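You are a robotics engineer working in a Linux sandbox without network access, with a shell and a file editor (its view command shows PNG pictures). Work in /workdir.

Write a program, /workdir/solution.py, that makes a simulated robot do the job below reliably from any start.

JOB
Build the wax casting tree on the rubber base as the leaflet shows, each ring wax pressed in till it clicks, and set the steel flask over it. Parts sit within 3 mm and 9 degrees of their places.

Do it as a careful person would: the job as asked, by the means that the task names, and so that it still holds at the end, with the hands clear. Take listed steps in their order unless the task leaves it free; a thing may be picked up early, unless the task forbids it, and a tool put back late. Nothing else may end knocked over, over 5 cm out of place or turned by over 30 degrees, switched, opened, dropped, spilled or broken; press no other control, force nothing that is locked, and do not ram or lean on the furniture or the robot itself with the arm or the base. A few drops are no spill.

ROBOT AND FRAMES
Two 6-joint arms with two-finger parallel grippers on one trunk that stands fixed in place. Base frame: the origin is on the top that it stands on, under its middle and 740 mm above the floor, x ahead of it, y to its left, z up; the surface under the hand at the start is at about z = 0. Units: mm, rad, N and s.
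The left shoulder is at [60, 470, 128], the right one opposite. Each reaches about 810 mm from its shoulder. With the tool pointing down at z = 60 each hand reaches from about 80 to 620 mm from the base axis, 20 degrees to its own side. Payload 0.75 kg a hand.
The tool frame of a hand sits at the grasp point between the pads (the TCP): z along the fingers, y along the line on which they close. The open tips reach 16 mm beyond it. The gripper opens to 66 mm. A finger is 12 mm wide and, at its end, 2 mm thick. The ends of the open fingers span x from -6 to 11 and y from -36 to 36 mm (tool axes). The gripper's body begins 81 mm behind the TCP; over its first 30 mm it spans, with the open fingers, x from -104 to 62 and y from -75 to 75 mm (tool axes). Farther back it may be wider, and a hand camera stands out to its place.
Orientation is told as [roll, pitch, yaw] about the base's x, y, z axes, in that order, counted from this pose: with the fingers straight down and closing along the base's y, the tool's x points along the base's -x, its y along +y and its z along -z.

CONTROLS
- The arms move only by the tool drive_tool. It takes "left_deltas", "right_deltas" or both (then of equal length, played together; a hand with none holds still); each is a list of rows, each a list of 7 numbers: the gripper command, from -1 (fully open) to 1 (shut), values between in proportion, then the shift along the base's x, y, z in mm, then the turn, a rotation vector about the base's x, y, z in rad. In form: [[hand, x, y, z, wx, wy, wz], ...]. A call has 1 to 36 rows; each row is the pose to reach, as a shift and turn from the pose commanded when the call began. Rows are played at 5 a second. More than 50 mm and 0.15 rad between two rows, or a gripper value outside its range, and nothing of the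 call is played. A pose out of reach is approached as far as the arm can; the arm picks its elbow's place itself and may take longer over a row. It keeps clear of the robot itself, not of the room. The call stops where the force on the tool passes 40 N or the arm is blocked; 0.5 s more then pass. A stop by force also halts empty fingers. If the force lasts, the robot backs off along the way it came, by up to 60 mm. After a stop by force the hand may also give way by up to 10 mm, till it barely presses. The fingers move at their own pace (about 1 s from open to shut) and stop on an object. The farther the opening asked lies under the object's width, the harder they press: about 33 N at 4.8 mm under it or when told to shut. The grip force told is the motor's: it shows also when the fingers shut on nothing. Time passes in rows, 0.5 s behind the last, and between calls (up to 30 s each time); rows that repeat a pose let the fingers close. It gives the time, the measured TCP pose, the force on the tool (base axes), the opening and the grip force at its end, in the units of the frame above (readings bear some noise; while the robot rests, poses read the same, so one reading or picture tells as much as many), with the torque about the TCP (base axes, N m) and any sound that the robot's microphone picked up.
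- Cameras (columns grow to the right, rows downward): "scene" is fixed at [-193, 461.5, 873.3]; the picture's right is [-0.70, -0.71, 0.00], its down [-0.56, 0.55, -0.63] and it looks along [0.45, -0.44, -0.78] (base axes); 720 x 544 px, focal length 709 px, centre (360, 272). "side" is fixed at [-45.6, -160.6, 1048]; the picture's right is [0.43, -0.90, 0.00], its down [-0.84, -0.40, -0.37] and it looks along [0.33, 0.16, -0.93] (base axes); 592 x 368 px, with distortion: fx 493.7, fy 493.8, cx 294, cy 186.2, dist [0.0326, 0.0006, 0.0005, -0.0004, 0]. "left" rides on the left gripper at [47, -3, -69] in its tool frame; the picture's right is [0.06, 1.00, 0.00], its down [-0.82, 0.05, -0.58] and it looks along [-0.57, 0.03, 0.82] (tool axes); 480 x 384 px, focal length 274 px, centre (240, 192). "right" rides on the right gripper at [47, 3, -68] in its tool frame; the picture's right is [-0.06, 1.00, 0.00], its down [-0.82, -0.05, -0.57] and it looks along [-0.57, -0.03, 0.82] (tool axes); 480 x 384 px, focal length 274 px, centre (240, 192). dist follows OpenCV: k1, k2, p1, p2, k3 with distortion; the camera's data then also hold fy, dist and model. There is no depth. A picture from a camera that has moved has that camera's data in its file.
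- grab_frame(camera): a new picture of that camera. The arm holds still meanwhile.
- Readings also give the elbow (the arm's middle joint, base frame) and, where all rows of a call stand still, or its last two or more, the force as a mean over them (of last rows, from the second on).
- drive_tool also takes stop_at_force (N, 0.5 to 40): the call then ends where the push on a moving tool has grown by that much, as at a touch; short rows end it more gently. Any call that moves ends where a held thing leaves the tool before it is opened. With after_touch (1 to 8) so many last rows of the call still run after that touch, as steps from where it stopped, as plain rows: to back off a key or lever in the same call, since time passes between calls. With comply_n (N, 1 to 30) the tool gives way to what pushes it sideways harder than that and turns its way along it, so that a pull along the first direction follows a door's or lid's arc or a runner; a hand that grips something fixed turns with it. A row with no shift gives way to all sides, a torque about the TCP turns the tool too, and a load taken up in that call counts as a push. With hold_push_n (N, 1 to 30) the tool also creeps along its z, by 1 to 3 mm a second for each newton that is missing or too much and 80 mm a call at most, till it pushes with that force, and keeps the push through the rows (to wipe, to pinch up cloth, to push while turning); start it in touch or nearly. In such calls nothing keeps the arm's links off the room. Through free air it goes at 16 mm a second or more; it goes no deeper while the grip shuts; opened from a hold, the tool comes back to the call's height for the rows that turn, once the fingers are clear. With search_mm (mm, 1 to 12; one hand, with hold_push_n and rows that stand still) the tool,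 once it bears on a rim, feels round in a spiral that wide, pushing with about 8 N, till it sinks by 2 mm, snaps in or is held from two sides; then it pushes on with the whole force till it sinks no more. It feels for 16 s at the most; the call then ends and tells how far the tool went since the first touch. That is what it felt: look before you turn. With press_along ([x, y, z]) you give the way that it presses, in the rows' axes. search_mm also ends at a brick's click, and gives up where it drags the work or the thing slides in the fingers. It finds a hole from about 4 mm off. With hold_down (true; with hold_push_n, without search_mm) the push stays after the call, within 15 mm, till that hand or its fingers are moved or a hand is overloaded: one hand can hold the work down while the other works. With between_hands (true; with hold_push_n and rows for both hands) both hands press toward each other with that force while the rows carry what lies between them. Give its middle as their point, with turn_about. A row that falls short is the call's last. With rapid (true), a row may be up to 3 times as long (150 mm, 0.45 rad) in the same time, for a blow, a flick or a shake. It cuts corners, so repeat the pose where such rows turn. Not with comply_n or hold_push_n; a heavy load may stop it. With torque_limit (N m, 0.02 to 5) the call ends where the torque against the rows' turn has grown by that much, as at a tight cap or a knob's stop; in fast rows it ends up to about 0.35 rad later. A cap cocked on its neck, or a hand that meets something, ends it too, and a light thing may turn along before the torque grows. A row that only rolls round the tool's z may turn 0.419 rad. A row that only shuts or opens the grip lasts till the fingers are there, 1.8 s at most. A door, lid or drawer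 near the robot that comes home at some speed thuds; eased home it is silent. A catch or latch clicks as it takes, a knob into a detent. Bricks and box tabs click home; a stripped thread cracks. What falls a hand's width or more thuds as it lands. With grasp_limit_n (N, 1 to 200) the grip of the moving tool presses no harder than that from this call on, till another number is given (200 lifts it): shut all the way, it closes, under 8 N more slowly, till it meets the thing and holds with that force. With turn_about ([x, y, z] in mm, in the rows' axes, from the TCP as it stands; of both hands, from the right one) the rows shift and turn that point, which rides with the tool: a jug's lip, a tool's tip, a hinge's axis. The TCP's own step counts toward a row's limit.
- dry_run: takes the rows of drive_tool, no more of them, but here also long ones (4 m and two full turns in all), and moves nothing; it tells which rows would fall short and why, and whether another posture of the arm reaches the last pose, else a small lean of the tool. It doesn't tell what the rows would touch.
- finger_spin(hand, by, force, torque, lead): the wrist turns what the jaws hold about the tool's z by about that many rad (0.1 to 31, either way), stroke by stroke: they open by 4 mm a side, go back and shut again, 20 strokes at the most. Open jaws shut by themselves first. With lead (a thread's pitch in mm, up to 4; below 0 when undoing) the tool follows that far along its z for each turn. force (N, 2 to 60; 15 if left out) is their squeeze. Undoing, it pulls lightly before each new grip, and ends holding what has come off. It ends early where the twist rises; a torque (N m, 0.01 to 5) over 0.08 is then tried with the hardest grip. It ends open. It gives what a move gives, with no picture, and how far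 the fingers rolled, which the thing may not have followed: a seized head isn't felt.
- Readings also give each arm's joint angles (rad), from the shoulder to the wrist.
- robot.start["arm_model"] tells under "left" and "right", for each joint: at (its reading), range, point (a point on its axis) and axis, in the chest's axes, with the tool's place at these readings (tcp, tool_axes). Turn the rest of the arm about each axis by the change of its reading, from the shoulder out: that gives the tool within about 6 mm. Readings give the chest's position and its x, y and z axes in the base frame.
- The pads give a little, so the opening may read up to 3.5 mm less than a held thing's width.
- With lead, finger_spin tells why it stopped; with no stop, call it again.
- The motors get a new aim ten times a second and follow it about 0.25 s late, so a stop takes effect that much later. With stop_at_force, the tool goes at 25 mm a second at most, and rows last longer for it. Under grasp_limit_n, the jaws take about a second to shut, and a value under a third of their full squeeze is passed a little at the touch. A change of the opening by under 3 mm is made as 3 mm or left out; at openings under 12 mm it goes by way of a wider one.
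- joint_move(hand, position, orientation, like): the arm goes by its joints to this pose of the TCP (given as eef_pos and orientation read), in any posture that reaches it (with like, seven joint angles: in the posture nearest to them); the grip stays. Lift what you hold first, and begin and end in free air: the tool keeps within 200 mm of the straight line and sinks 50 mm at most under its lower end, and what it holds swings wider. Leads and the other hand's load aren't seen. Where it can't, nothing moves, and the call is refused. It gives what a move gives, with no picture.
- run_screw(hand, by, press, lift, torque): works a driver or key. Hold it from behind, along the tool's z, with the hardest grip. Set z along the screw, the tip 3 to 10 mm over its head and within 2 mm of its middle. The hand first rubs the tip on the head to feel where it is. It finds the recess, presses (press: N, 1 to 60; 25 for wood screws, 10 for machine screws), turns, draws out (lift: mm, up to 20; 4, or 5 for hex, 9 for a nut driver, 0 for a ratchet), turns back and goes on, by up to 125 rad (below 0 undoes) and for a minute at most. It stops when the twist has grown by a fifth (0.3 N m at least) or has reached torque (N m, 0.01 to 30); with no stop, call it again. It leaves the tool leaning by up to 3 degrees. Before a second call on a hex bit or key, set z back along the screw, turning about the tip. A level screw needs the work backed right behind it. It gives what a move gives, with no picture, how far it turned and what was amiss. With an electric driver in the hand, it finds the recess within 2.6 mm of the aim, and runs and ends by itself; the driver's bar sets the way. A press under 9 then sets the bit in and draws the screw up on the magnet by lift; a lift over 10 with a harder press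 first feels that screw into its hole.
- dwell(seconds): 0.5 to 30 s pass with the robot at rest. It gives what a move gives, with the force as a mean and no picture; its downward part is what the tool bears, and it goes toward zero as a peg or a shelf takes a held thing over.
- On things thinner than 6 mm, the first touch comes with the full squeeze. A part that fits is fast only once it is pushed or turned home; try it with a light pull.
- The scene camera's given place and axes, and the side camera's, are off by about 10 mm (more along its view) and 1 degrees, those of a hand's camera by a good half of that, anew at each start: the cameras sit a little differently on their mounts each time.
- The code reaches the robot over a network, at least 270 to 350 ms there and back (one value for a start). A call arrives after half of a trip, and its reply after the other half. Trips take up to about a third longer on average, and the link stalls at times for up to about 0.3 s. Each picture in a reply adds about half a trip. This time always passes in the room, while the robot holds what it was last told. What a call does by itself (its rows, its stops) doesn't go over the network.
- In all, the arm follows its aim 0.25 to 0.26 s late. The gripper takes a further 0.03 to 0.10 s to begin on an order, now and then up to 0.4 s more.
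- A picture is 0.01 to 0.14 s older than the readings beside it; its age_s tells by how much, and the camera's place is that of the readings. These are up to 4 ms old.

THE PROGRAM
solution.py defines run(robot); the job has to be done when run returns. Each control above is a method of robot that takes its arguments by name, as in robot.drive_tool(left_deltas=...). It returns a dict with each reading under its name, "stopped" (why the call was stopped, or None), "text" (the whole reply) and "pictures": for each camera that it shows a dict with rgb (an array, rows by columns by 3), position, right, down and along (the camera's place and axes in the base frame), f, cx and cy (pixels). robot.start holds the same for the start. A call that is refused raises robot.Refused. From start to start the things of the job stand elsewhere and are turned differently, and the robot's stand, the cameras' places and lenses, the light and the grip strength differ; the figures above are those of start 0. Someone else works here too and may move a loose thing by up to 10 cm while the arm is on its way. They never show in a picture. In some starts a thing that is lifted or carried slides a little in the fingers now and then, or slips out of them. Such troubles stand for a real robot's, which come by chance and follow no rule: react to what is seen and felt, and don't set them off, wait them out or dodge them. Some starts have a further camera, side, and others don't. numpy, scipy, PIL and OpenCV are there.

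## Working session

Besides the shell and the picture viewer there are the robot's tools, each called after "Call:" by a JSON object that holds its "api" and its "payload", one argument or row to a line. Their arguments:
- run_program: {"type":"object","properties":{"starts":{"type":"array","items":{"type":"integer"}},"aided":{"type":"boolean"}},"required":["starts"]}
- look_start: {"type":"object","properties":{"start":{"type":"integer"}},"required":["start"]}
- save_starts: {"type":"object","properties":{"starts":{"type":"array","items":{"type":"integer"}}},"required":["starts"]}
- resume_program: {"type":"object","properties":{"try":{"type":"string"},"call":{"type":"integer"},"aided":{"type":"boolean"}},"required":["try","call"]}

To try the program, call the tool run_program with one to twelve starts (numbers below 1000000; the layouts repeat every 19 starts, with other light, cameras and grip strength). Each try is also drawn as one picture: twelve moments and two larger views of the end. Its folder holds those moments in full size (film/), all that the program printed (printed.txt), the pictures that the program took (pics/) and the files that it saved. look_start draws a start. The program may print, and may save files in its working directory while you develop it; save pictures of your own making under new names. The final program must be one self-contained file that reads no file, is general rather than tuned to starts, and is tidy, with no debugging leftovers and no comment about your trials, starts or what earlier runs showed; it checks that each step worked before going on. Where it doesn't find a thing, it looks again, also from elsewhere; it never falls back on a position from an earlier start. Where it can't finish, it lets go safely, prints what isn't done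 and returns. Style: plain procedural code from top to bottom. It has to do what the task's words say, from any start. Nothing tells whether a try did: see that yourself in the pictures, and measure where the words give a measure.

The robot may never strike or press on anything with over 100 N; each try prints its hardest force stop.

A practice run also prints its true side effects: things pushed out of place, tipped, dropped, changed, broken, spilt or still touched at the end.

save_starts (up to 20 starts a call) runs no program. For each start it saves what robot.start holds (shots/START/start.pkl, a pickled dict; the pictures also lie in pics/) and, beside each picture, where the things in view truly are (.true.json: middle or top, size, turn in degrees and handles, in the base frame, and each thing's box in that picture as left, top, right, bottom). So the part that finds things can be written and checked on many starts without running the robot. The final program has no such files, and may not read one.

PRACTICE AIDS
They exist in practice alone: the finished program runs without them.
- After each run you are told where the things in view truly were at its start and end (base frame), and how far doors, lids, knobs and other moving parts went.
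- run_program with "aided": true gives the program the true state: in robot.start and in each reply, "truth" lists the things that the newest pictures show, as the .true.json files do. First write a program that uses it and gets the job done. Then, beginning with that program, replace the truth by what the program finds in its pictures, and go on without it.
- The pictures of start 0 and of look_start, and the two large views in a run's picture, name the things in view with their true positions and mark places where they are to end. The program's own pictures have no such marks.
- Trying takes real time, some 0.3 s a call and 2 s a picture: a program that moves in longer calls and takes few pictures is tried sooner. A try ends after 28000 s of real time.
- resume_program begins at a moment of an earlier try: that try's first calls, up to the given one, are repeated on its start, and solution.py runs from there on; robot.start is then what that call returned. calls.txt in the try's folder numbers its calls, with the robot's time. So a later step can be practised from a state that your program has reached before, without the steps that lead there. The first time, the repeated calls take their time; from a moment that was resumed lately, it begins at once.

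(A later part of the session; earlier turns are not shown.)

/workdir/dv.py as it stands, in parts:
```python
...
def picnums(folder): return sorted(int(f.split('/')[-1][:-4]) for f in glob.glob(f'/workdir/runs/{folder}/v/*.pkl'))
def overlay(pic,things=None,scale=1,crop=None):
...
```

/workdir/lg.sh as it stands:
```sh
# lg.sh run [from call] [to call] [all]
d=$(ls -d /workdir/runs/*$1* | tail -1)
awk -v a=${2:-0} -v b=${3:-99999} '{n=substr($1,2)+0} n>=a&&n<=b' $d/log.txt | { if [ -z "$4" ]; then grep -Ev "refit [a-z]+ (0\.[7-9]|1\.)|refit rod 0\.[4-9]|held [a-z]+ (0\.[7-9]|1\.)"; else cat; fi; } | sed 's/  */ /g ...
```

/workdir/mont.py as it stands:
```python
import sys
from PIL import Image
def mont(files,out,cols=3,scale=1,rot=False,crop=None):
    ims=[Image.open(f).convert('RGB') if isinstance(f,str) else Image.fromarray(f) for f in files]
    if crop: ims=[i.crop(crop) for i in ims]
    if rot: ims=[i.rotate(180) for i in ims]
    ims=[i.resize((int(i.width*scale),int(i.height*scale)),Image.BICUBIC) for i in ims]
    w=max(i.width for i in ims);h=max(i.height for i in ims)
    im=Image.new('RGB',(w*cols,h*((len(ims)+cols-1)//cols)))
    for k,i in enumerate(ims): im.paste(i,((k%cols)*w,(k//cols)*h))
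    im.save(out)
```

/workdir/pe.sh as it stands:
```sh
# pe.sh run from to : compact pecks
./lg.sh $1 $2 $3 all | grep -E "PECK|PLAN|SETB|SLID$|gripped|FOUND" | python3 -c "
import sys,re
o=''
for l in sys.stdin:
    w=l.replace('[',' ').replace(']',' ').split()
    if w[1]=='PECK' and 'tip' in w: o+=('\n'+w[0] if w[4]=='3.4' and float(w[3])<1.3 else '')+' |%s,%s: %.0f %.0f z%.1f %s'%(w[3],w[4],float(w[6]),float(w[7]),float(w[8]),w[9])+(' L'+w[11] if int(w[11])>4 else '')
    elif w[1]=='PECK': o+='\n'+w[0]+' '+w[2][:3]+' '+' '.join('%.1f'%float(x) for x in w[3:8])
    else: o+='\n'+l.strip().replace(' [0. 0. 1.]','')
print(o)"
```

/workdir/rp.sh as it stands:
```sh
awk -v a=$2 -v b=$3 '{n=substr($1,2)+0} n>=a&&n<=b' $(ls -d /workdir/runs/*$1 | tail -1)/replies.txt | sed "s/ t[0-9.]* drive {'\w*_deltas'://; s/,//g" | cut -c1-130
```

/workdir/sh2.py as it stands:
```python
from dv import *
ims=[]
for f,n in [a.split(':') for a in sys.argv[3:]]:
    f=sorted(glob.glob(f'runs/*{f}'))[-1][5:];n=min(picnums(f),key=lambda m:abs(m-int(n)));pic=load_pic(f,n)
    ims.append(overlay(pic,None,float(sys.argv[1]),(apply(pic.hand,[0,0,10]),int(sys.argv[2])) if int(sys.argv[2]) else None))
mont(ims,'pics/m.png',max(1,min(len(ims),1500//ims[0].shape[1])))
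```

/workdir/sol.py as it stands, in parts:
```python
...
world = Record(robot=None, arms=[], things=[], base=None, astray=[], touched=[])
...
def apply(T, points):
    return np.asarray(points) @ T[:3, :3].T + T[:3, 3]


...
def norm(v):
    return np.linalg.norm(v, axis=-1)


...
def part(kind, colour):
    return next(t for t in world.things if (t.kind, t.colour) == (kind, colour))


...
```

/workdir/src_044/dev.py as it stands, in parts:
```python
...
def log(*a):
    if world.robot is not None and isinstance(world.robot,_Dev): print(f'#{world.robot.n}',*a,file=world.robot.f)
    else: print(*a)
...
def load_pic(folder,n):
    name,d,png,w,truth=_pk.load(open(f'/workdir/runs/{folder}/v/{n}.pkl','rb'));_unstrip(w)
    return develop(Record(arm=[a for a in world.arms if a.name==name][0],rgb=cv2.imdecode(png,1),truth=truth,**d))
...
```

```bash
cd /workdir && ./pe.sh 044_start59 330 999 | cut -c1-170; grep -n "heard\|stopped" runs/044_start59/replies.txt | cut -c1-170 | tail -12
```

```text
#338 |0.3,3.4: -1 -2 z-2.8 t-0 |0.3,5.4: -1 -1 z-3.7 t2 |0.3,7.0: 1 -1 z-6.0 t-1
#345 PLAN green right 21 lying [200. 20. 4.5] 21.3 [-0. -1. -0.]
#357 gripped green 21.2 7.0 [0.02 0.85 -0.1 -0.37 -0.16 0.01]
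#366 PLAN green left 17 None [145.05 250.96 93.18] 21.3 [-0. -0.81 -0.58]
#376 gripped green 21.6 4.9 [0.77 -1.08 0.72 0.45 0.1 0.31]
#387 |0.3,3.4: -0 1 z-3.5 t-0 |0.3,5.2: -0 1 z-6.0 t-1
#392 PLAN green right 20 lying [160. -20. 4.5] 21.3 [0. -1. 0.]
#404 gripped green 21.2 6.7 [0.55 -0.83 0.75 0.15 0.01 -0.09]
#413 PLAN green left 17 None [133.74 196.44 93.58] 21.3 [-0. -0.81 -0.58]
#423 gripped green 21.2 7.4 [0.15 -1.57 1.36 0.42 0.28 0.26]
#435 |0.3,3.4: 0 -0 z-2.2 t1 |0.3,5.4: 1 1 z-3.6 t2 |0.3,7.1: -0 0 z-5.9 t1
#442 PLAN green right 25 lying [220. 0. 4.5] 21.3 [-0. -0.95 0.32]
#456 gripped green 21.2 5.3 [0.62 -0.03 2.61 0.42 0.47 -0.28]
#465 PLAN green left 17 None [166.67 218.6 93.76] 21.3 [-0. -0.81 -0.58]
#475 gripped green 20.9 7.3 [0.23 -2.19 0.87 0.37 0.08 0.15]
#485 |0.3,3.4: -1 -0 z-3.4 t1 |0.3,5.4: -1 -1 z-5.3 t1
#509 SETBACK the green ring does not show where it was
#530 FOUND green None [108.09 222.15 15.27]
#530 PLAN green left 68 None False 4.8 [-0.5 0.71 0.5 ] [-0.6 0. 0.8]
#540 SETBACK the green ring does not show where it was
#553 FOUND green None [114.99 229.24 10.75]
#553 PLAN green left 39 None [112.73 238.22 94.28] 21.3 [-0. -0.81 -0.58] [-0.8 0. 0.6]
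#560 SETBACK the left arm did not get there: stopped in row 6 (left hand): the force on the tool passed its limit at 49 N (the readings are
#561 PLAN green left 38 None [113.07 238.04 93.89] 21.3 [-0. -0.81 -0.58] [-0.8 0. 0.6]
#565 SETBACK the green ring does not show where it was
#753 SETBACK there is no clear way for the arm
#921 SETBACK there is no clear way for the arm
#941 FOUND green None [117.1 216.8 10.82]
#941 SETBACK neither arm can bring the green ring to its place
#941 SETBACK neither arm can bring the green ring to its place
159:#244 t439.5 drive {'left_deltas': 3} [142.1, 224.5, 75.1] F[0.6, -0.1, 25.0] o53.3 g0.6 {'heard': 'snap, snap'}
172:#260 t466.4 drive {'left_deltas': 3} [137.8, 220.1, 75.2] F[-0.2, 0.9, 25.0] o53.3 g0.2 {'heard': 'snap, snap'}
343:#503 t939.2 drive {'left_deltas': 3} [145.8, 223.2, 121.9] F[-0.8, 0.7, 25.2] o53.3 g0.1 {'heard': 'snap, snap'}
379:#560 t1099.8 drive {'left_deltas': 6} [102.6, 228.0, 34.5] F[-0.9, 3.5, 5.8] o33.1 g0.1 {'stopped': 'stopped in row 6 (left hand): the force on the tool passed its li
```

```bash
cd /workdir && ./lg.sh 044_start59 484 509 all | cut -c1-110; ./py sh2.py .8 0 044_start59:344 044_start59:390 044_start59:440 044_start59:487 044_start59:490 044_start59:495 044_start59:506 044_start59:509
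```

```text
#485 refit rod 0.33 [-0.37 -0.39]
#485 held green 0.85 229 0.000 [0.7 0.05 -0.33 -0.14 -0.34 0.19]
#485 refit base 0.98 157 [-0.02 0.75 0.07 0.01 0.06 -0. ] [0.07 -0. 0.01 0. ]
#485 refit runner 1.00 397 [0.06 0.02 0. -0.09 0.08 0.02] [0.2 -0.19 0.6 0.01]
#485 PECK green 0.3 3.4 tip [-0.94 -0.31 -3.35] t1 lean 0 [1.11 -3.35]
#487 refit rod 0.51 [-1.33 0.04]
#487 held green 0.82 224 0.001 [0.65 0. -0.29 -0.22 -0.4 0.68]
#487 refit base 1.00 160 [-0.37 0.02 0.17 -0.02 0.02 0. ] [0.17 -0.02 0.03 0. ]
#487 refit runner 0.99 404 [-0.06 -0.13 -0. -0. 0.29 -1.59] [0.2 -0.18 0.89 -1.6 ]
#487 PECK green 0.3 5.4 tip [-0.67 -0.58 -5.29] t1 lean 1 [1.3 -5.2]
#490 refit rod 0.52 [-1.3 -1.49]
#490 refit base 1.00 169 [0.52 0.09 -0.35 -0.02 -0.07 0. ] [-0.46 -0.04 -0.04 -0. ]
#490 refit runner 0.96 284 [0.05 -0.24 0.17 0.12 -0.59 -0.1 ] [0.37 -0.05 0.3 -0.1 ]
#490 refit green 0.97 156 [-0.27 0.08 0.25 0.32 0.23 0.63] [0.25 0.32 0.23 0.63]
#490 CHECKPOINT mounted real 1067s sim 918s
#493 refit rod 0.89 [-1.12 -1.48]
#493 refit base 1.00 344 [1.23 -0.13 -0.22 0.03 0.06 -0. ] [-0.68 -0.01 0.02 -0. ]
#493 refit runner 0.95 352 [-0.74 0.51 -0.08 0.17 0.58 0.05] [0.29 0.12 0.88 0.05]
#493 refit green 0.93 162 [0.02 0.02 -0.01 -1.54 -2.12 1.31] [-0.01 -1.93 -0.57 1.29]
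#493 refit green 0.93 143 [-0.09 -0.39 0.01 0.09 -2.93 -2.74] [0.02 0.66 -1.74 -2.72]
#493 ASKEW? green [0.52 0.07 -0.04 -1.83 0.24 -3.56] -3.0184735652335375
#493 ASKEW? green [-0.01 -0.38 0.04 0.8 -0.86 -2.38] -1.7829080977952694
#495 refit rod 0.90 [-1.11 0.14]
#495 refit base 1.00 386 [-0.47 0.09 -0.01 0.01 -0.02 0. ] [-0.01 0. 0. -0. ]
#495 refit runner 0.94 386 [0.09 -0.01 0.19 0.12 0.12 0.03] [0.47 0.24 1. 0.03]
#495 refit green 0.89 109 [0.1 0.02 -0.05 1.09 -0.89 -2.59] [-0.06 -0.87 -1.43 -2.57]
#495 refit green 0.99 103 [0.26 0.38 -0.11 -0.66 -0.69 0.75] [-0.1 0.02 -2.45 0.73]
#499 PRESS [0. 0. 0. 0. 0. 0.] [-0.4 -0.3 10. ] None
#500 PRESS [1.6 -0.57 -0.54 -0.21 -0.42 0.02] [1.3 -2.47 16.92] None
#501 PRESS [2.2 -0.35 -0.76 -0.28 -0.76 -0.39] [0.45 -1.68 19.49] None
#502 PRESS [2.83 0.31 -1.06 -0.08 -0.86 -0.44] [-0.41 -1.36 21.81] None
#503 PRESS [5.02 2.02 -2.45 0.42 -1.2 -0.42] [-0.51 1.16 24.98] snap, snap
#506 refit rod 0.42 [-4.05 -2.45]
#506 refit base 0.96 357 [0.97 6.08 -0.17 -0.02 0.02 0. ] [-0.86 -0.02 0.02 0. ]
#506 refit runner 0.88 373 [-0.93 2.02 -0.22 -1.38 -0.15 -1.09] [0.25 -1.13 0.84 -1.1 ]
#506 refit green 0.95 161 [-0.12 -0.6 -0.08 1. 0.49 1.71] [-0.14 0.14 -0.92 1.75]
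#506 refit green 0.86 140 [-0.49 -0.11 -0.02 0.2 2.41 -0.97] [-0.12 0.15 -0.04 -0.94]
#506 ASKEW? green [0.99 -0.06 -0.76 -1. -0.15 -5.51] -3.8668723438814285
#509 refit rod 0.84 [0.7 0.8]
#509 refit base 1.00 335 [-0.19 -0.29 0.14 0. -0.02 0. ] [-0.72 -0.01 0.01 0. ]
#509 refit runner 0.87 336 [0.09 0.38 -0.12 1.57 -0.66 -0.09] [0.13 0.45 0.19 -0.09]
#509 refit green 0.24 141 [4.06 1.6 -0.27 -1.49 2.64 59.23] [-0.22 0.15 0.93 59.19]
#509 SETBACK the green ring does not show where it was 
#509 CHECKPOINT setback real 1118s sim 949s
```

View /workdir/pics/m.png

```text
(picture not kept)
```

```bash
cd /workdir && ./rp.sh 044_start59 496 505 | cut -c1-130; cat > t37.py <<'EOF'
import glob,re,sys,numpy as np
for d in sorted(glob.glob(f'runs/{sys.argv[1]}_*')):
    o=[];cur=[]
    for l in list(open(d+'/log.txt'))+['x x']:
        if ' PRESS ' in l: cur.append([float(x) for x in re.findall(r'-?\d+\.\d*',l)])
        elif cur:
            A=np.array(cur);e=A[-1]-A[0];o.append('%d:(%.0f %.0f %.0f) F%.0f>%.0f'%(len(A),*e[:3],A[0,8],A[:,8].max()));cur=[]
    print(d[-2:],' | '.join(o[:6]))
EOF
./py t37.py 044; ./py t37.py 043
```

```text
#496 3} [140.1 221.7 125.1] F[0.4 -0.1 1.8] o53.3 g0.1 
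#497 3} [140.3 221.3 125.9] F[-0.2 -0.9 -5.3] o53.3 g0.0 
#498 3} [141.0 221.6 126.3] F[3.0 -6.1 -0.8] o53.3 g0.1 
#499 5} [141.1 221.3 124.3] F[-0.4 -0.3 10.0] o53.3 g0.0 
#500 3} [142.6 220.8 123.8] F[0.4 -3.1 16.3] o53.3 g0.3 
#501 3} [143.1 221.0 123.6] F[-0.8 -0.9 19.6] o53.3 g0.8 
#502 3} [143.7 221.6 123.3] F[0.8 -1.4 23.6] o53.3 g0.1 
#503 3} [145.8 223.2 121.9] F[-0.8 0.7 25.2] o53.3 g0.1 {'heard': 'snap snap'}
#504 4} [145.6 223.7 123.1] F[-0.7 0.6 -0.4] o52.9 g0.0 
#505 7} [146.1 224.5 148.5] F[-0.2 -1.5 -5.7] o53.3 g0.1 
57 7:(-0 0 -2) F8>24 | 8:(-0 0 -1) F8>28 | 6:(-1 1 -1) F12>21 | 6:(0 0 -1) F11>22 | 3:(-0 1 -1) F12>17
58 7:(0 1 -1) F9>22 | 8:(-0 0 -1) F7>26 | 7:(-0 1 -1) F9>23 | 7:(-0 1 -1) F10>26 | 3:(-0 -0 -1) F10>14
59 6:(0 1 -1) F15>26 | 6:(0 0 -1) F13>24 | 5:(5 2 -2) F10>25
61 8:(0 -1 -2) F10>25 | 9:(0 -0 -2) F8>29 | 10:(-1 0 -2) F3>23 | 8:(-0 0 -2) F13>28 | 3:(-0 0 -2) F6>16
62 7:(-0 1 -1) F13>24 | 7:(0 0 -1) F6>26 | 7:(7 -6 -2) F8>21 | 8:(-2 -3 -2) F8>26 | 4:(-1 1 -1) F10>13
64 7:(-1 1 -1) F11>24 | 8:(-0 -0 -1) F8>30 | 5:(-0 0 -1) F6>18 | 6:(-0 1 -1) F11>24 | 7:(-3 0 -2) F3>12
67 7:(-0 0 -2) F9>26 | 7:(0 0 -1) F11>27 | 7:(-0 1 -2) F13>26 | 7:(-0 1 -1) F11>25 | 3:(-1 0 -1) F11>14
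70 8:(-1 1 -1) F11>25 | 8:(-0 1 -1) F12>26 | 12:(1 -1 -2) F2>33 | 8:(-0 -1 -1) F11>24 | 2:(-0 1 -1) F13>13
73 8:(-1 0 -2) F8>31 | 8:(-1 -1 -1) F10>26 | 6:(-1 -0 -1) F13>20 | 7:(-1 -1 -2) F12>23
75 8:(-0 -1 -2) F12>29 | 7:(0 -1 -1) F13>26 | 6:(0 -1 -1) F13>24 | 5:(0 -0 -1) F13>22
41 9:(-0 -1 -1) F11>31 | 8:(-0 -0 -2) F11>28 | 7:(-0 -1 -1) F11>26 | 5:(-0 -0 -2) F11>22 | 3:(1 -0 -1) F10>16
44 7:(0 -1 -1) F8>24 | 10:(-0 -1 -2) F7>30 | 6:(-1 -0 -1) F6>18 | 8:(-0 -0 -1) F7>26 | 2:(0 -1 -1) F12>13
46 6:(-0 -0 -2) F4>25 | 8:(-1 0 -1) F9>26 | 8:(-0 -0 -2) F11>29 | 6:(-0 1 -1) F13>24 | 2:(-0 -1 -1) F13>13 | 5:(0 -1 -1) F7>20
47 
49 8:(0 -1 -2) F7>32 | 7:(0 1 -1) F10>26 | 11:(0 -1 -2) F1>24 | 5:(-1 0 -1) F7>23 | 3:(0 -0 -1) F7>16
50 5:(-3 1 -2) F10>22 | 8:(1 3 -2) F8>26 | 8:(-1 0 -2) F8>27 | 7:(-1 -1 -1) F11>20 | 2:(-1 -1 -1) F13>13
52 8:(-1 -0 -1) F11>31 | 7:(-0 -1 -1) F10>25 | 6:(-1 0 -1) F10>23 | 6:(-0 -1 -1) F14>23 | 3:(-0 -0 -2) F9>14
53 8:(-1 -1 -1) F12>27 | 6:(-0 -1 -1) F13>25 | 6:(-1 -1 -2) F12>24 | 5:(-0 -0 -1) F10>18 | 2:(0 -1 -1) F12>14
54 7:(-1 -0 -2) F12>25 | 7:(-0 -0 -1) F9>26 | 9:(-1 1 -1) F7>33 | 10:(-1 0 -1) F10>33 | 10:(-2 0 -1) F9>32 | 10:(-2 1 -1) F11>33
55 7:(0 -1 -1) F10>24 | 6:(0 -0 -1) F14>26
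```

```bash
cd /workdir && n=$(grep " PRESS " runs/044_start62/log.txt | sed -n 15p | cut -d' ' -f1 | tr -d '#'); ./lg.sh 044_start62 $((n-6)) $((n+32)) all | cut -c1-100; ./py sh2.py 2 90 044_start62:$((n-4)) 044_start62:$((n+9)) 044_start59:495 044_start59:506
```

```text
#609 refit rod 0.80 [-1.54 0.03]
#609 refit base 1.00 376 [-0.1 -0.17 0.03 -0.02 -0.03 -0. ] [0.03 -0. -0.01 0. ]
#609 refit runner 0.98 397 [0.07 -0.01 0.2 0. -0.09 0.17] [0.42 0.31 -0.15 0.17]
#609 refit green 0.94 106 [0.6 -0. 0.06 -0.18 -0.51 -3.8 ] [0.04 -1.19 -0.21 -3.8 ]
#609 refit green 1.00 107 [0.08 0.01 -0.04 0.19 -0.23 0.35] [-0.04 -0.59 -1.6 0.34]
#614 PRESS [0. 0. 0. 0. 0. 0.] [9.3 13. 8.2] None
#615 PRESS [0.64 -1.34 -0.27 -0.43 -0.62 0.26] [-2.24 -2.95 4.91] None
#616 PRESS [1.11 -1.66 -0.49 -0.47 -0.9 0.22] [7.42 10.58 13.17] None
#617 PRESS [0.96 -1.74 -0.74 -0.74 -1.51 0.4 ] [4.99 7.95 15.84] None
#618 PRESS [1.63 -2.4 -1.17 -0.98 -1.76 0.29] [-1.41 0.01 15.2 ] None
#619 PRESS [5.5 -5.1 -1.17 -1.1 -1.64 -0.07] [-6.48 -7.38 15.32] None
#620 PRESS [6.93 -5.63 -2.47 -1.22 -1.76 -0.07] [-0.59 -0.04 21.46] snap, snap
#623 refit rod 0.84 [-0.99 -0.78]
#623 refit base 1.00 364 [-0.02 0.25 0. 0.02 0.04 0. ] [-0.81 0.02 0.03 0. ]
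#623 refit runner 0.97 381 [0.87 -0.46 -0.19 -0.08 0.62 0.32] [0.23 0.23 0.47 0.32]
#623 refit green 0.95 151 [-1.07 -0.18 -0.09 -0.41 0.73 3.13] [-0.07 -1.61 0.5 3.16]
#623 refit green 0.95 160 [-0.33 0.5 -0. 0.37 -0.51 0.19] [-0.04 -0.2 -2.11 0.17]
#623 ASKEW? green [0.44 -0.34 -0.13 -1.45 0.89 -3.74] -2.669997173133949
#626 refit rod 0.91 [-2.35 -1.4 ]
#626 refit base 0.97 228 [0.01 -0.81 -0.4 -0.04 -0.05 0. ] [-1.21 -0.02 -0.01 -0. ]
#626 refit runner 0.97 389 [-0.22 -0.45 0.02 -0.58 -0.3 0.14] [0.25 -0.35 0.17 0.14]
#626 refit green 0.93 185 [0.59 0.25 -0.39 0.84 -2.21 -3.11] [-0.33 0.37 -2.04 -3.11]
#626 refit green 0.90 188 [-0.39 0.32 -0.17 1.51 -0.1 1.7 ] [-0.3 1.26 0.23 1.7 ]
#626 ASKEW? green [0.01 0.11 -0.28 0.01 -1.87 -2.46] -1.5079958342047681
#626 ASKEW? green [0.12 1.17 -0.35 0.91 0.39 1.53] 2.4629020447077297
#628 refit rod 0.92 [-1.82 -1.35]
#628 refit base 1.00 241 [0.26 -0.48 -0.24 -0.01 -0.01 0. ] [-0.24 -0.03 -0.02 0. ]
#628 refit runner 0.98 424 [-0.08 0.14 0.03 0.1 -0.35 -0.15] [0.27 -0.25 -0.19 -0.15]
#628 refit green 0.88 191 [0.32 0.05 -0.06 -0.63 0.79 0.06] [-0.38 -0.32 -1.25 0.06]
#628 refit green 0.84 199 [0.2 0.02 0. -0.02 0.06 0.07] [-0.3 1.24 0.29 0.08]
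#632 PRESS [0. 0. 0. 0. 0. 0.] [3.7 8.1 8.4] None
#633 PRESS [0.22 0.22 -0.1 0.08 -0.08 0.12] [3.39 6.23 11.08] None
#634 PRESS [-0.53 -0.64 -0.5 -0.13 0.12 0.11] [1.12 0.59 12.52] None
#635 PRESS [-0.8 -1.05 -0.61 -0.13 0.36 0.04] [2.92 5.57 17.06] None
#636 PRESS [-0.94 -1.14 -0.72 -0.09 0.48 -0.33] [-0.08 -0.84 17.09] None
#637 PRESS [-2.67 -1.57 -1.52 -0.21 0.6 -0.33] [2.23 3.78 22.59] snap
#638 PRESS [-2.44 -1.49 -1.51 -0.29 0.52 -0.25] [2.91 3.99 25.86] None
#639 PRESS [-2.16 -2.66 -2.21 -0.5 0.56 0.12] [-4.03 -7.43 25.69] snap
#642 refit rod 0.91 [-1.63 -0.18]
#642 refit base 0.99 220 [0.02 -0.04 0.21 -0. -0. -0. ] [-1.24 -0.03 -0.02 0. ]
#642 refit runner 0.95 382 [-0.37 0.07 -0.06 -0.07 0.42 -0.07] [0.22 -0.32 0.23 -0.07]
#642 refit green 0.86 185 [-0.62 -0.32 -0.02 0.25 -0.96 -0.58] [-0.41 -0.08 -2.2 -0.58]
#642 refit green 0.75 181 [-0.07 -0.66 -0. 0.11 0.21 -0.19] [-0.3 1.35 0.5 -0.19]
#642 ASKEW? green [-0.34 -0.25 -0.39 -0.35 -1.98 -3.2 ] -2.0183656869105047
#642 PLAN purple right 22 lying [120. -120. 5.4] 21.3 [0. -0.95 -0.32] [0. 0. 1.]
#645 refit purple 0.93 324 [-0.75 -0.19 -0.2 0.06 1.3 -0.14] [-0.2 0.06 1.3 -0.14]
```

View /workdir/pics/m.png

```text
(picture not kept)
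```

```bash
cd /workdir && ./lg.sh 044_start59 510 600 all | grep -v "refit \(rod\|base\|runner\|blue\) \(0\.[6-9]\|1\.\)" | cut -c1-120 | head -50; ./py sh2.py 1.5 120 044_start59:530 044_start59:533 044_start59:536 044_start59:540 044_start59:549 044_start59:553 044_start59:556 044_start59:559
```

```text
#512 refit green 0.09 124 [0.1 -0.11 -0.05 -0.69 2.06 -57.36] [-0. -1.28 -0.23 -57.37]
#514 refit green 0.00 184 [-0.19 0.53 -0.05 -0.58 2.18 -0.01] [0. 0. 0. 0.]
#516 refit green 0.03 252 [0.53 0.09 0.19 -0.63 2.1 0.29] [0.25 -0.05 -0.09 0.29]
#519 refit green 0.03 260 [-0.73 0.8 0.14 -0.48 2.37 0. ] [0.19 0.09 0.18 -0. ]
#530 make_out green [105.93 222.32 18.51] 0.71 [0.72 0.71 0.63 0.63 0.62 0.58 0.52 0.49] [108.09 222.15 15.27] [0. -0.93
#530 FOUND green None [108.09 222.15 15.27]
#530 PLAN green left 68 None False 4.8 [-0.5 0.71 0.5 ] [-0.6 0. 0.8]
#534 refit green 0.79 163 [0.09 0.27 0. -0.58 -1.9 0.61] [0. -0.58 -1.9 0.61]
#536 refit green 0.88 129 [-0.67 0.16 -0.21 -0.18 -0.49 -0.03] [-0.21 -0.18 -0.49 -0.03]
#540 refit green 0.34 168 [1.47 0.29 0.62 0.55 -1.88 0.65] [0.62 0.55 -1.88 0.65]
#540 SETBACK the green ring does not show where it was 
#540 CHECKPOINT setback real 1200s sim 1040s
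#553 make_out green [112.85 229.39 11.41] 0.59 [0.59 0.58 0.56 0.48 0.44 0.42 0.37 0.36] [114.99 229.24 10.75] [0.05 1. 
#553 FOUND green None [114.99 229.24 10.75]
#553 PLAN green left 39 None [112.73 238.22 94.28] 21.3 [-0. -0.81 -0.58] [-0.8 0. 0.6]
#557 refit green 0.68 169 [-0.21 0.49 -0.2 0.34 -0.72 -0.36] [-0.2 0.34 -0.72 -0.36]
#559 refit green 0.64 133 [0.7 -0.28 0.16 -0.64 -0.37 -0.37] [0.16 -0.64 -0.37 -0.37]
#560 SETBACK the left arm did not get there: stopped in row 6 (left hand): the force on the tool passed its limit at 49 
#560 CHECKPOINT setback real 1252s sim 1100s
#561 PLAN green left 38 None [113.07 238.04 93.89] 21.3 [-0. -0.81 -0.58] [-0.8 0. 0.6]
#565 refit green 0.45 127 [-0.41 -10.8 0.98 -0.22 0.41 -0.53] [0.98 -0.22 0.41 -0.53]
#565 SETBACK the green ring does not show where it was 
#565 CHECKPOINT setback real 1267s sim 1108s
#578 make_out green [167.65 228.66 30.92] 0.17 [0.18 0.16 0.15 0.14 0.13 0.12 0.11 0.08] [171.95 223.11 29.77] [0.73 -0.
#587 make_out green [131.89 212.22 6.3 ] 0.30 [0.28 0.25 0.23 0.22 0.2 0.19 0.17 0.16] [135.19 215.79 4.5 ] [-0.22 0.81 
#596 make_out green [161.49 198.51 88.77] 0.25 [0.24 0.22 0.21 0.2 0.19 0.18 0.17 0.16] [161.06 203.61 87.8 ] [0.93 0.12
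```

View /workdir/pics/m.png

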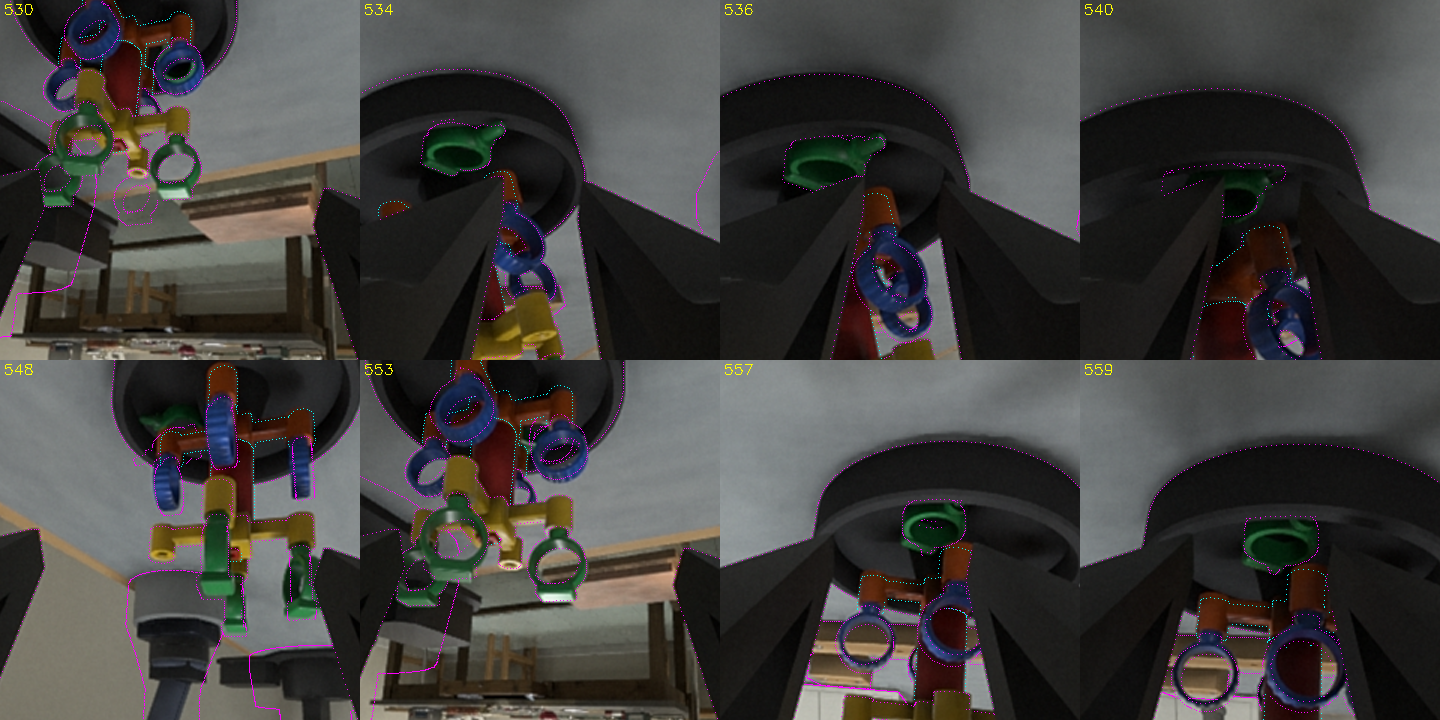

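```bash
cd /workdir && for s in 73 75; do n=$(grep "PLAN purple" runs/044_start$s/log.txt | grep None | head -1 | cut -d' ' -f1 | tr -d '#'); echo == $s $n; ./lg.sh 044_start$s $n $((n+62)) all | grep -v "refit \(base\|runner\|blue\|green\) \(0\.[6-9]\|1\.\)\|CHECKP" | tail -n +5 | cut -c1-100 | head -36; done
```

```text
== 73 668
#672 refit rack 1.00 58 [0.31 1.4 -0.17 1.65 0.08 0.19] [-0.17 1.65 0.08 0.19]
#674 refit purple 0.98 260 [-0.36 -0.05 -0.31 0.03 0.14 -0.09] [-0.31 0.01 -0.11 -0.09]
#674 refit rack 0.00 271 [0. 0. 0. 0. 0. 0.] [0. 0. 0. 0.]
#676 refit purple 0.93 161 [-0.34 -0.07 -0.01 -0.03 0.11 0.09] [-0.01 -0.02 0. 0.09]
#676 refit rack 0.01 394 [-0.2 0.05 -0. -0.02 -0.08 -0.77] [-0. -0.02 -0.08 -0.77]
#679 gripped purple 21.3 5.7 [-0.18 -0.15 0.58 -0.07 0.15 -0.19]
#682 held purple 0.93 225 0.000 [0.15 0.02 0.18 -0.22 -0.3 -0.13]
#682 SEAT 0 10 0.04
#684 held purple 0.95 222 0.004 [0.21 0.05 0.1 -0.14 -0.23 -0.05]
#686 held purple 0.90 225 0.002 [0.34 0.05 -0.37 -0. -0.52 -0.09]
#686 refit rod 0.71 [-3.21 -0.8 ]
#686 PEEK [-3. -3. 0.]
#694 held purple 0.91 226 0.001 [0.42 -0.02 -0.29 0.33 -0.23 0.58]
#694 PECK purple [-0.17 -0.04 -4.17 -0.54 -0.63 -0.2 ] [-10.5 13.3 0.1]
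#697 refit purple 0.43 163 [-0.4 -4.44 0.6 1.49 1.61 33.23] [0.6 1.49 1.61 33.23]
#697 SETBACK the purple ring does not show where it was 
#702 refit purple 0.37 159 [0.37 -4.27 0.1 -1.77 -0.3 -11.53] [0.1 -1.77 -0.3 -11.53]
#704 refit purple 0.24 183 [-1.11 -2.87 -0.13 -0.41 0.56 13.07] [-0.13 -0.41 0.56 13.07]
#706 refit purple 0.32 152 [1.4 -6.08 -1.94 0.49 -0.93 -56.46] [-1.94 0.49 -0.93 -56.46]
#708 refit purple 0.32 209 [-3.29 -3.58 0.77 1.13 -1.57 -8.04] [0.77 1.13 -1.57 -8.04]
#728 make_out purple [380.5 -156.08 99.15] 0.80 [0.81 0.78 0.77 0.76 0.61 0.54 0.51 0.46] [382.6 -16
#728 FOUND purple None [382.6 -160.45 97.1 ]
#728 PLAN purple right 51 lying [280. -40. 5.4] 4.8 [0.18 0.71 -0.68] [0. 0. 1.]
== 75 667
#679 gripped purple 21.2 5.7 [0.39 -2.07 1.45 0.36 0.1 0.02]
#682 held purple 0.91 201 0.000 [-0.19 -0.11 0.06 0.37 -0.03 -0.7 ]
#685 held purple 0.97 210 0.000 [-0.05 -0.12 -0.21 0.23 0.12 -1.03]
#687 held purple 0.89 218 0.002 [-0.06 -0.16 -0.46 0.89 -0.62 -0. ]
#687 refit rod 0.81 [-0.6 0.97]
#687 PEEK [3. 3. 0.]
#692 held purple 0.79 214 0.001 [-0.02 -0.2 -0.17 0.61 -0.93 -0.15]
#692 PECK purple [0.1 0.51 -5.07 -0.07 0.17 0.16] [-1.7 0.5 4.5]
#695 refit purple 0.44 150 [0.5 4.74 0.54 0.82 -2.4 -55.99] [0.54 0.82 -2.4 -55.99]
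#695 SETBACK the purple ring does not show where it was 
#699 refit purple 0.34 130 [0.6 3.6 0.1 -2.28 0.06 32.92] [0.1 -2.28 0.06 32.92]
#701 refit purple 0.25 146 [-1.5 2.46 0.09 0.36 -0.06 33.63] [0.09 0.36 -0.06 33.63]
#704 refit purple 0.23 208 [1.15 2.9 0.41 -0.33 0.11 32.84] [0.41 -0.33 0.11 32.84]
#706 refit purple 0.24 126 [3.14 4.08 -0.14 -0.01 0.25 -1.01] [-0.14 -0.01 0.25 -1.01]
```

```bash
cd /workdir && ./rp.sh 044_start73 687 696 | cut -c1-100; ./rp.sh 044_start75 688 694 | cut -c1-100; cat > z.py <<'EOF'
from dv import *
ims=[]
for a in sys.argv[1:]:
    f,n=a.split(':');n=min(picnums(f),key=lambda m:abs(m-int(n)));pic=load_pic(f,n)
    p=apply(world.base.T,[0,0,92]);r=int(32*pic.f/norm(p-pic.T[:3,3]))
    ims.append(cv2.resize(overlay(pic,[part('rod','red')],150/r,(p,r)),(300,300)))
mont(ims,'pics/m.png',5)
EOF
./py z.py 044_start73:{686,694,697,702,704} 044_start75:{687,692,695,699,704}
```

```text
#687 3} [389.5 -138.5 117.6] F[12.7 -16.3 -1.2] o21.3 g10.6 
#688 3} [390.1 -138.1 116.8] F[2.5 -4.1 3.3] o21.3 g11.1 
#689 3} [389.8 -138.0 111.9] F[-3.3 3.6 3.2] o21.3 g10.2 
#690 3} [388.7 -137.3 110.8] F[10.3 -14.3 -3.6] o21.3 g10.9 
#691 3} [390.3 -137.7 119.0] F[-0.3 -0.3 -5.3] o21.3 g10.7 
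#692 8} [388.7 -136.5 106.1] F[-4.4 2.9 2.7] o21.3 g10.7 
#693 3} [389.5 -137.5 106.1] F[-10.5 13.3 0.1] o21.3 g10.7 
#695 2} [389.5 -138.2 107.0] F[-11.1 13.7 0.5] o26.2 g0.1 
#696 11} [390.0 -138.7 139.9] F[2.6 -2.5 -6.6] o26.2 g0.1 
#688 4} [21.2 -147.3 114.8] F[0.3 1.5 4.3] o21.2 g10.8 
#689 3} [21.2 -147.7 111.1] F[-0.2 2.4 3.5] o21.2 g10.4 
#690 6} [21.1 -147.6 103.9] F[-1.5 1.6 3.7] o21.2 g11.4 
#691 3} [21.1 -147.0 102.7] F[-1.7 0.5 4.5] o21.2 g10.5 
#693 2} [21.3 -147.1 102.7] F[1.5 -0.4 0.6] o26.2 g0.0 
#694 11} [21.3 -147.7 136.3] F[0.8 1.0 -6.7] o26.2 g0.1 
```

View /workdir/pics/m.png

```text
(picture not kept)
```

```bash
cd /workdir && ./lg.sh 044_start73 728 800 all | grep -v "refit \(base\|runner\|blue\|green\) \(0\.[6-9]\|1\.\)\|CHECKP" | cut -c1-110 | head -16; ./lg.sh 044_start75 708 800 all | grep -v "refit \(base\|runner\|blue\|green\) \(0\.[6-9]\|1\.\)\|CHECKP" | cut -c1-110 | head -9; grep -m2 -B2 "reach" runs/044_start75/replies.txt | cut -c1-250; grep -m1 "reach" runs/044_start75/calls.txt | cut -c1-300;  ./rp.sh 044_start73 729 742 | cut -c1-100; ./py z.py 044_start73:{732,735,739,745,760} 044_start75:{722,728,732,740,760}
```

```text
#728 make_out purple [380.5 -156.08 99.15] 0.80 [0.81 0.78 0.77 0.76 0.61 0.54 0.51 0.46] [382.6 -160.45 97.1 
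#728 FOUND purple None [382.6 -160.45 97.1 ]
#728 PLAN purple right 51 lying [280. -40. 5.4] 4.8 [0.18 0.71 -0.68] [0. 0. 1.]
#731 refit purple 0.96 298 [-0.84 1.56 -0.49 -0.65 -1.29 -0.37] [-0.49 -0.65 -1.29 -0.37]
#733 refit purple 0.97 341 [-0.04 -0.54 -0.35 0.05 0.08 0.16] [-0.35 0.05 0.08 0.16]
#737 refit purple 0.58 334 [2.38 -2.08 0.16 0.11 4.44 -0.19] [0.16 0.11 4.44 -0.19]
#740 SETBACK the fingers did not get around the purple ring 
#741 PLAN purple right 49 lying [260. 0. 5.4] 4.8 [0. 0.71 -0.71] [0. 0. 1.]
#744 refit purple 0.18 341 [2.14 9.75 -1.58 0.3 0.63 0.82] [-1.58 0.3 0.63 0.82]
#744 SETBACK the purple ring does not show where it was 
#751 SETBACK the right arm did not get there: out of reach 
#753 SETBACK the right arm did not get there: out of reach 
#755 SETBACK the right arm did not get there: out of reach 
#757 SETBACK the right arm did not get there: out of reach 
#759 SETBACK the right arm did not get there: out of reach 
#761 SETBACK the right arm did not get there: out of reach 
#763 SETBACK the right arm did not get there: out of reach 
#747 t1521.9 drive {'right_deltas': 7} [69.9, -95.8, 146.9] F[0.8, 0.7, 4.7] o66.0 g0.0 
#749 t1527.5 drive {'right_deltas': 19} [-55.0, -70.9, 129.2] F[-1.4, 1.6, 4.3] o66.0 g0.0 
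#751 t1530.0 drive {'right_deltas': 27} [-56.4, -70.9, 177.9] F[1.3, -0.5, -5.2] o66.0 g0.0 {'right hand out of reach, approached as far as the arm can': "row 2 (row 2: the arm would meet the robot's body; short by 12.0 mm and 0.0 rad)"}
#752 t1532.3 joint {} [-56.7, -71.2, 176.3] F[-1.2, 1.4, 4.2] o66.0 g0.1 
#753 t1533.3 drive {'right_deltas': 34} [-56.5, -72.3, 183.0] F[4.5, -6.4, -3.9] o66.0 g0.0 {'right hand out of reach, approached as far as the arm can': "row 1 (row 1: the arm would meet the robot's body; short by 13.0 mm and 0.0 rad)"}
#729 2} [418.3 -204.8 136.2] F[4.6 0.6 1.3] o18.1 g0.1 
#730 34} [380.9 -164.7 167.8] F[1.8 1.3 4.2] o18.1 g0.0 
#732 7} [379.0 -162.7 138.4] F[1.5 0.1 3.3] o18.1 g0.1 
#734 6} [384.6 -166.6 126.3] F[5.0 2.5 19.3] o17.7 g0.0 
#735 4} [385.1 -167.3 126.1] F[3.3 0.4 21.2] o17.7 g0.0 
#736 4} [385.1 -167.4 125.9] F[1.8 -1.8 23.2] o17.7 g0.0 
#738 5} [389.3 -168.9 124.8] F[-6.7 -9.3 20.1] o17.5 g0.1 
#739 5} [389.5 -169.5 124.1] F[10.5 4.3 33.6] o17.3 g0.1 
#740 5} [389.6 -169.7 124.0] F[4.0 -1.9 28.7] o17.5 g0.1 
#741 8} [387.1 -165.5 154.9] F[1.7 0.4 -4.9] o18.1 g0.1 
#742 2} [387.3 -165.2 156.3] F[2.7 2.5 -3.8] o18.1 g0.1 
```

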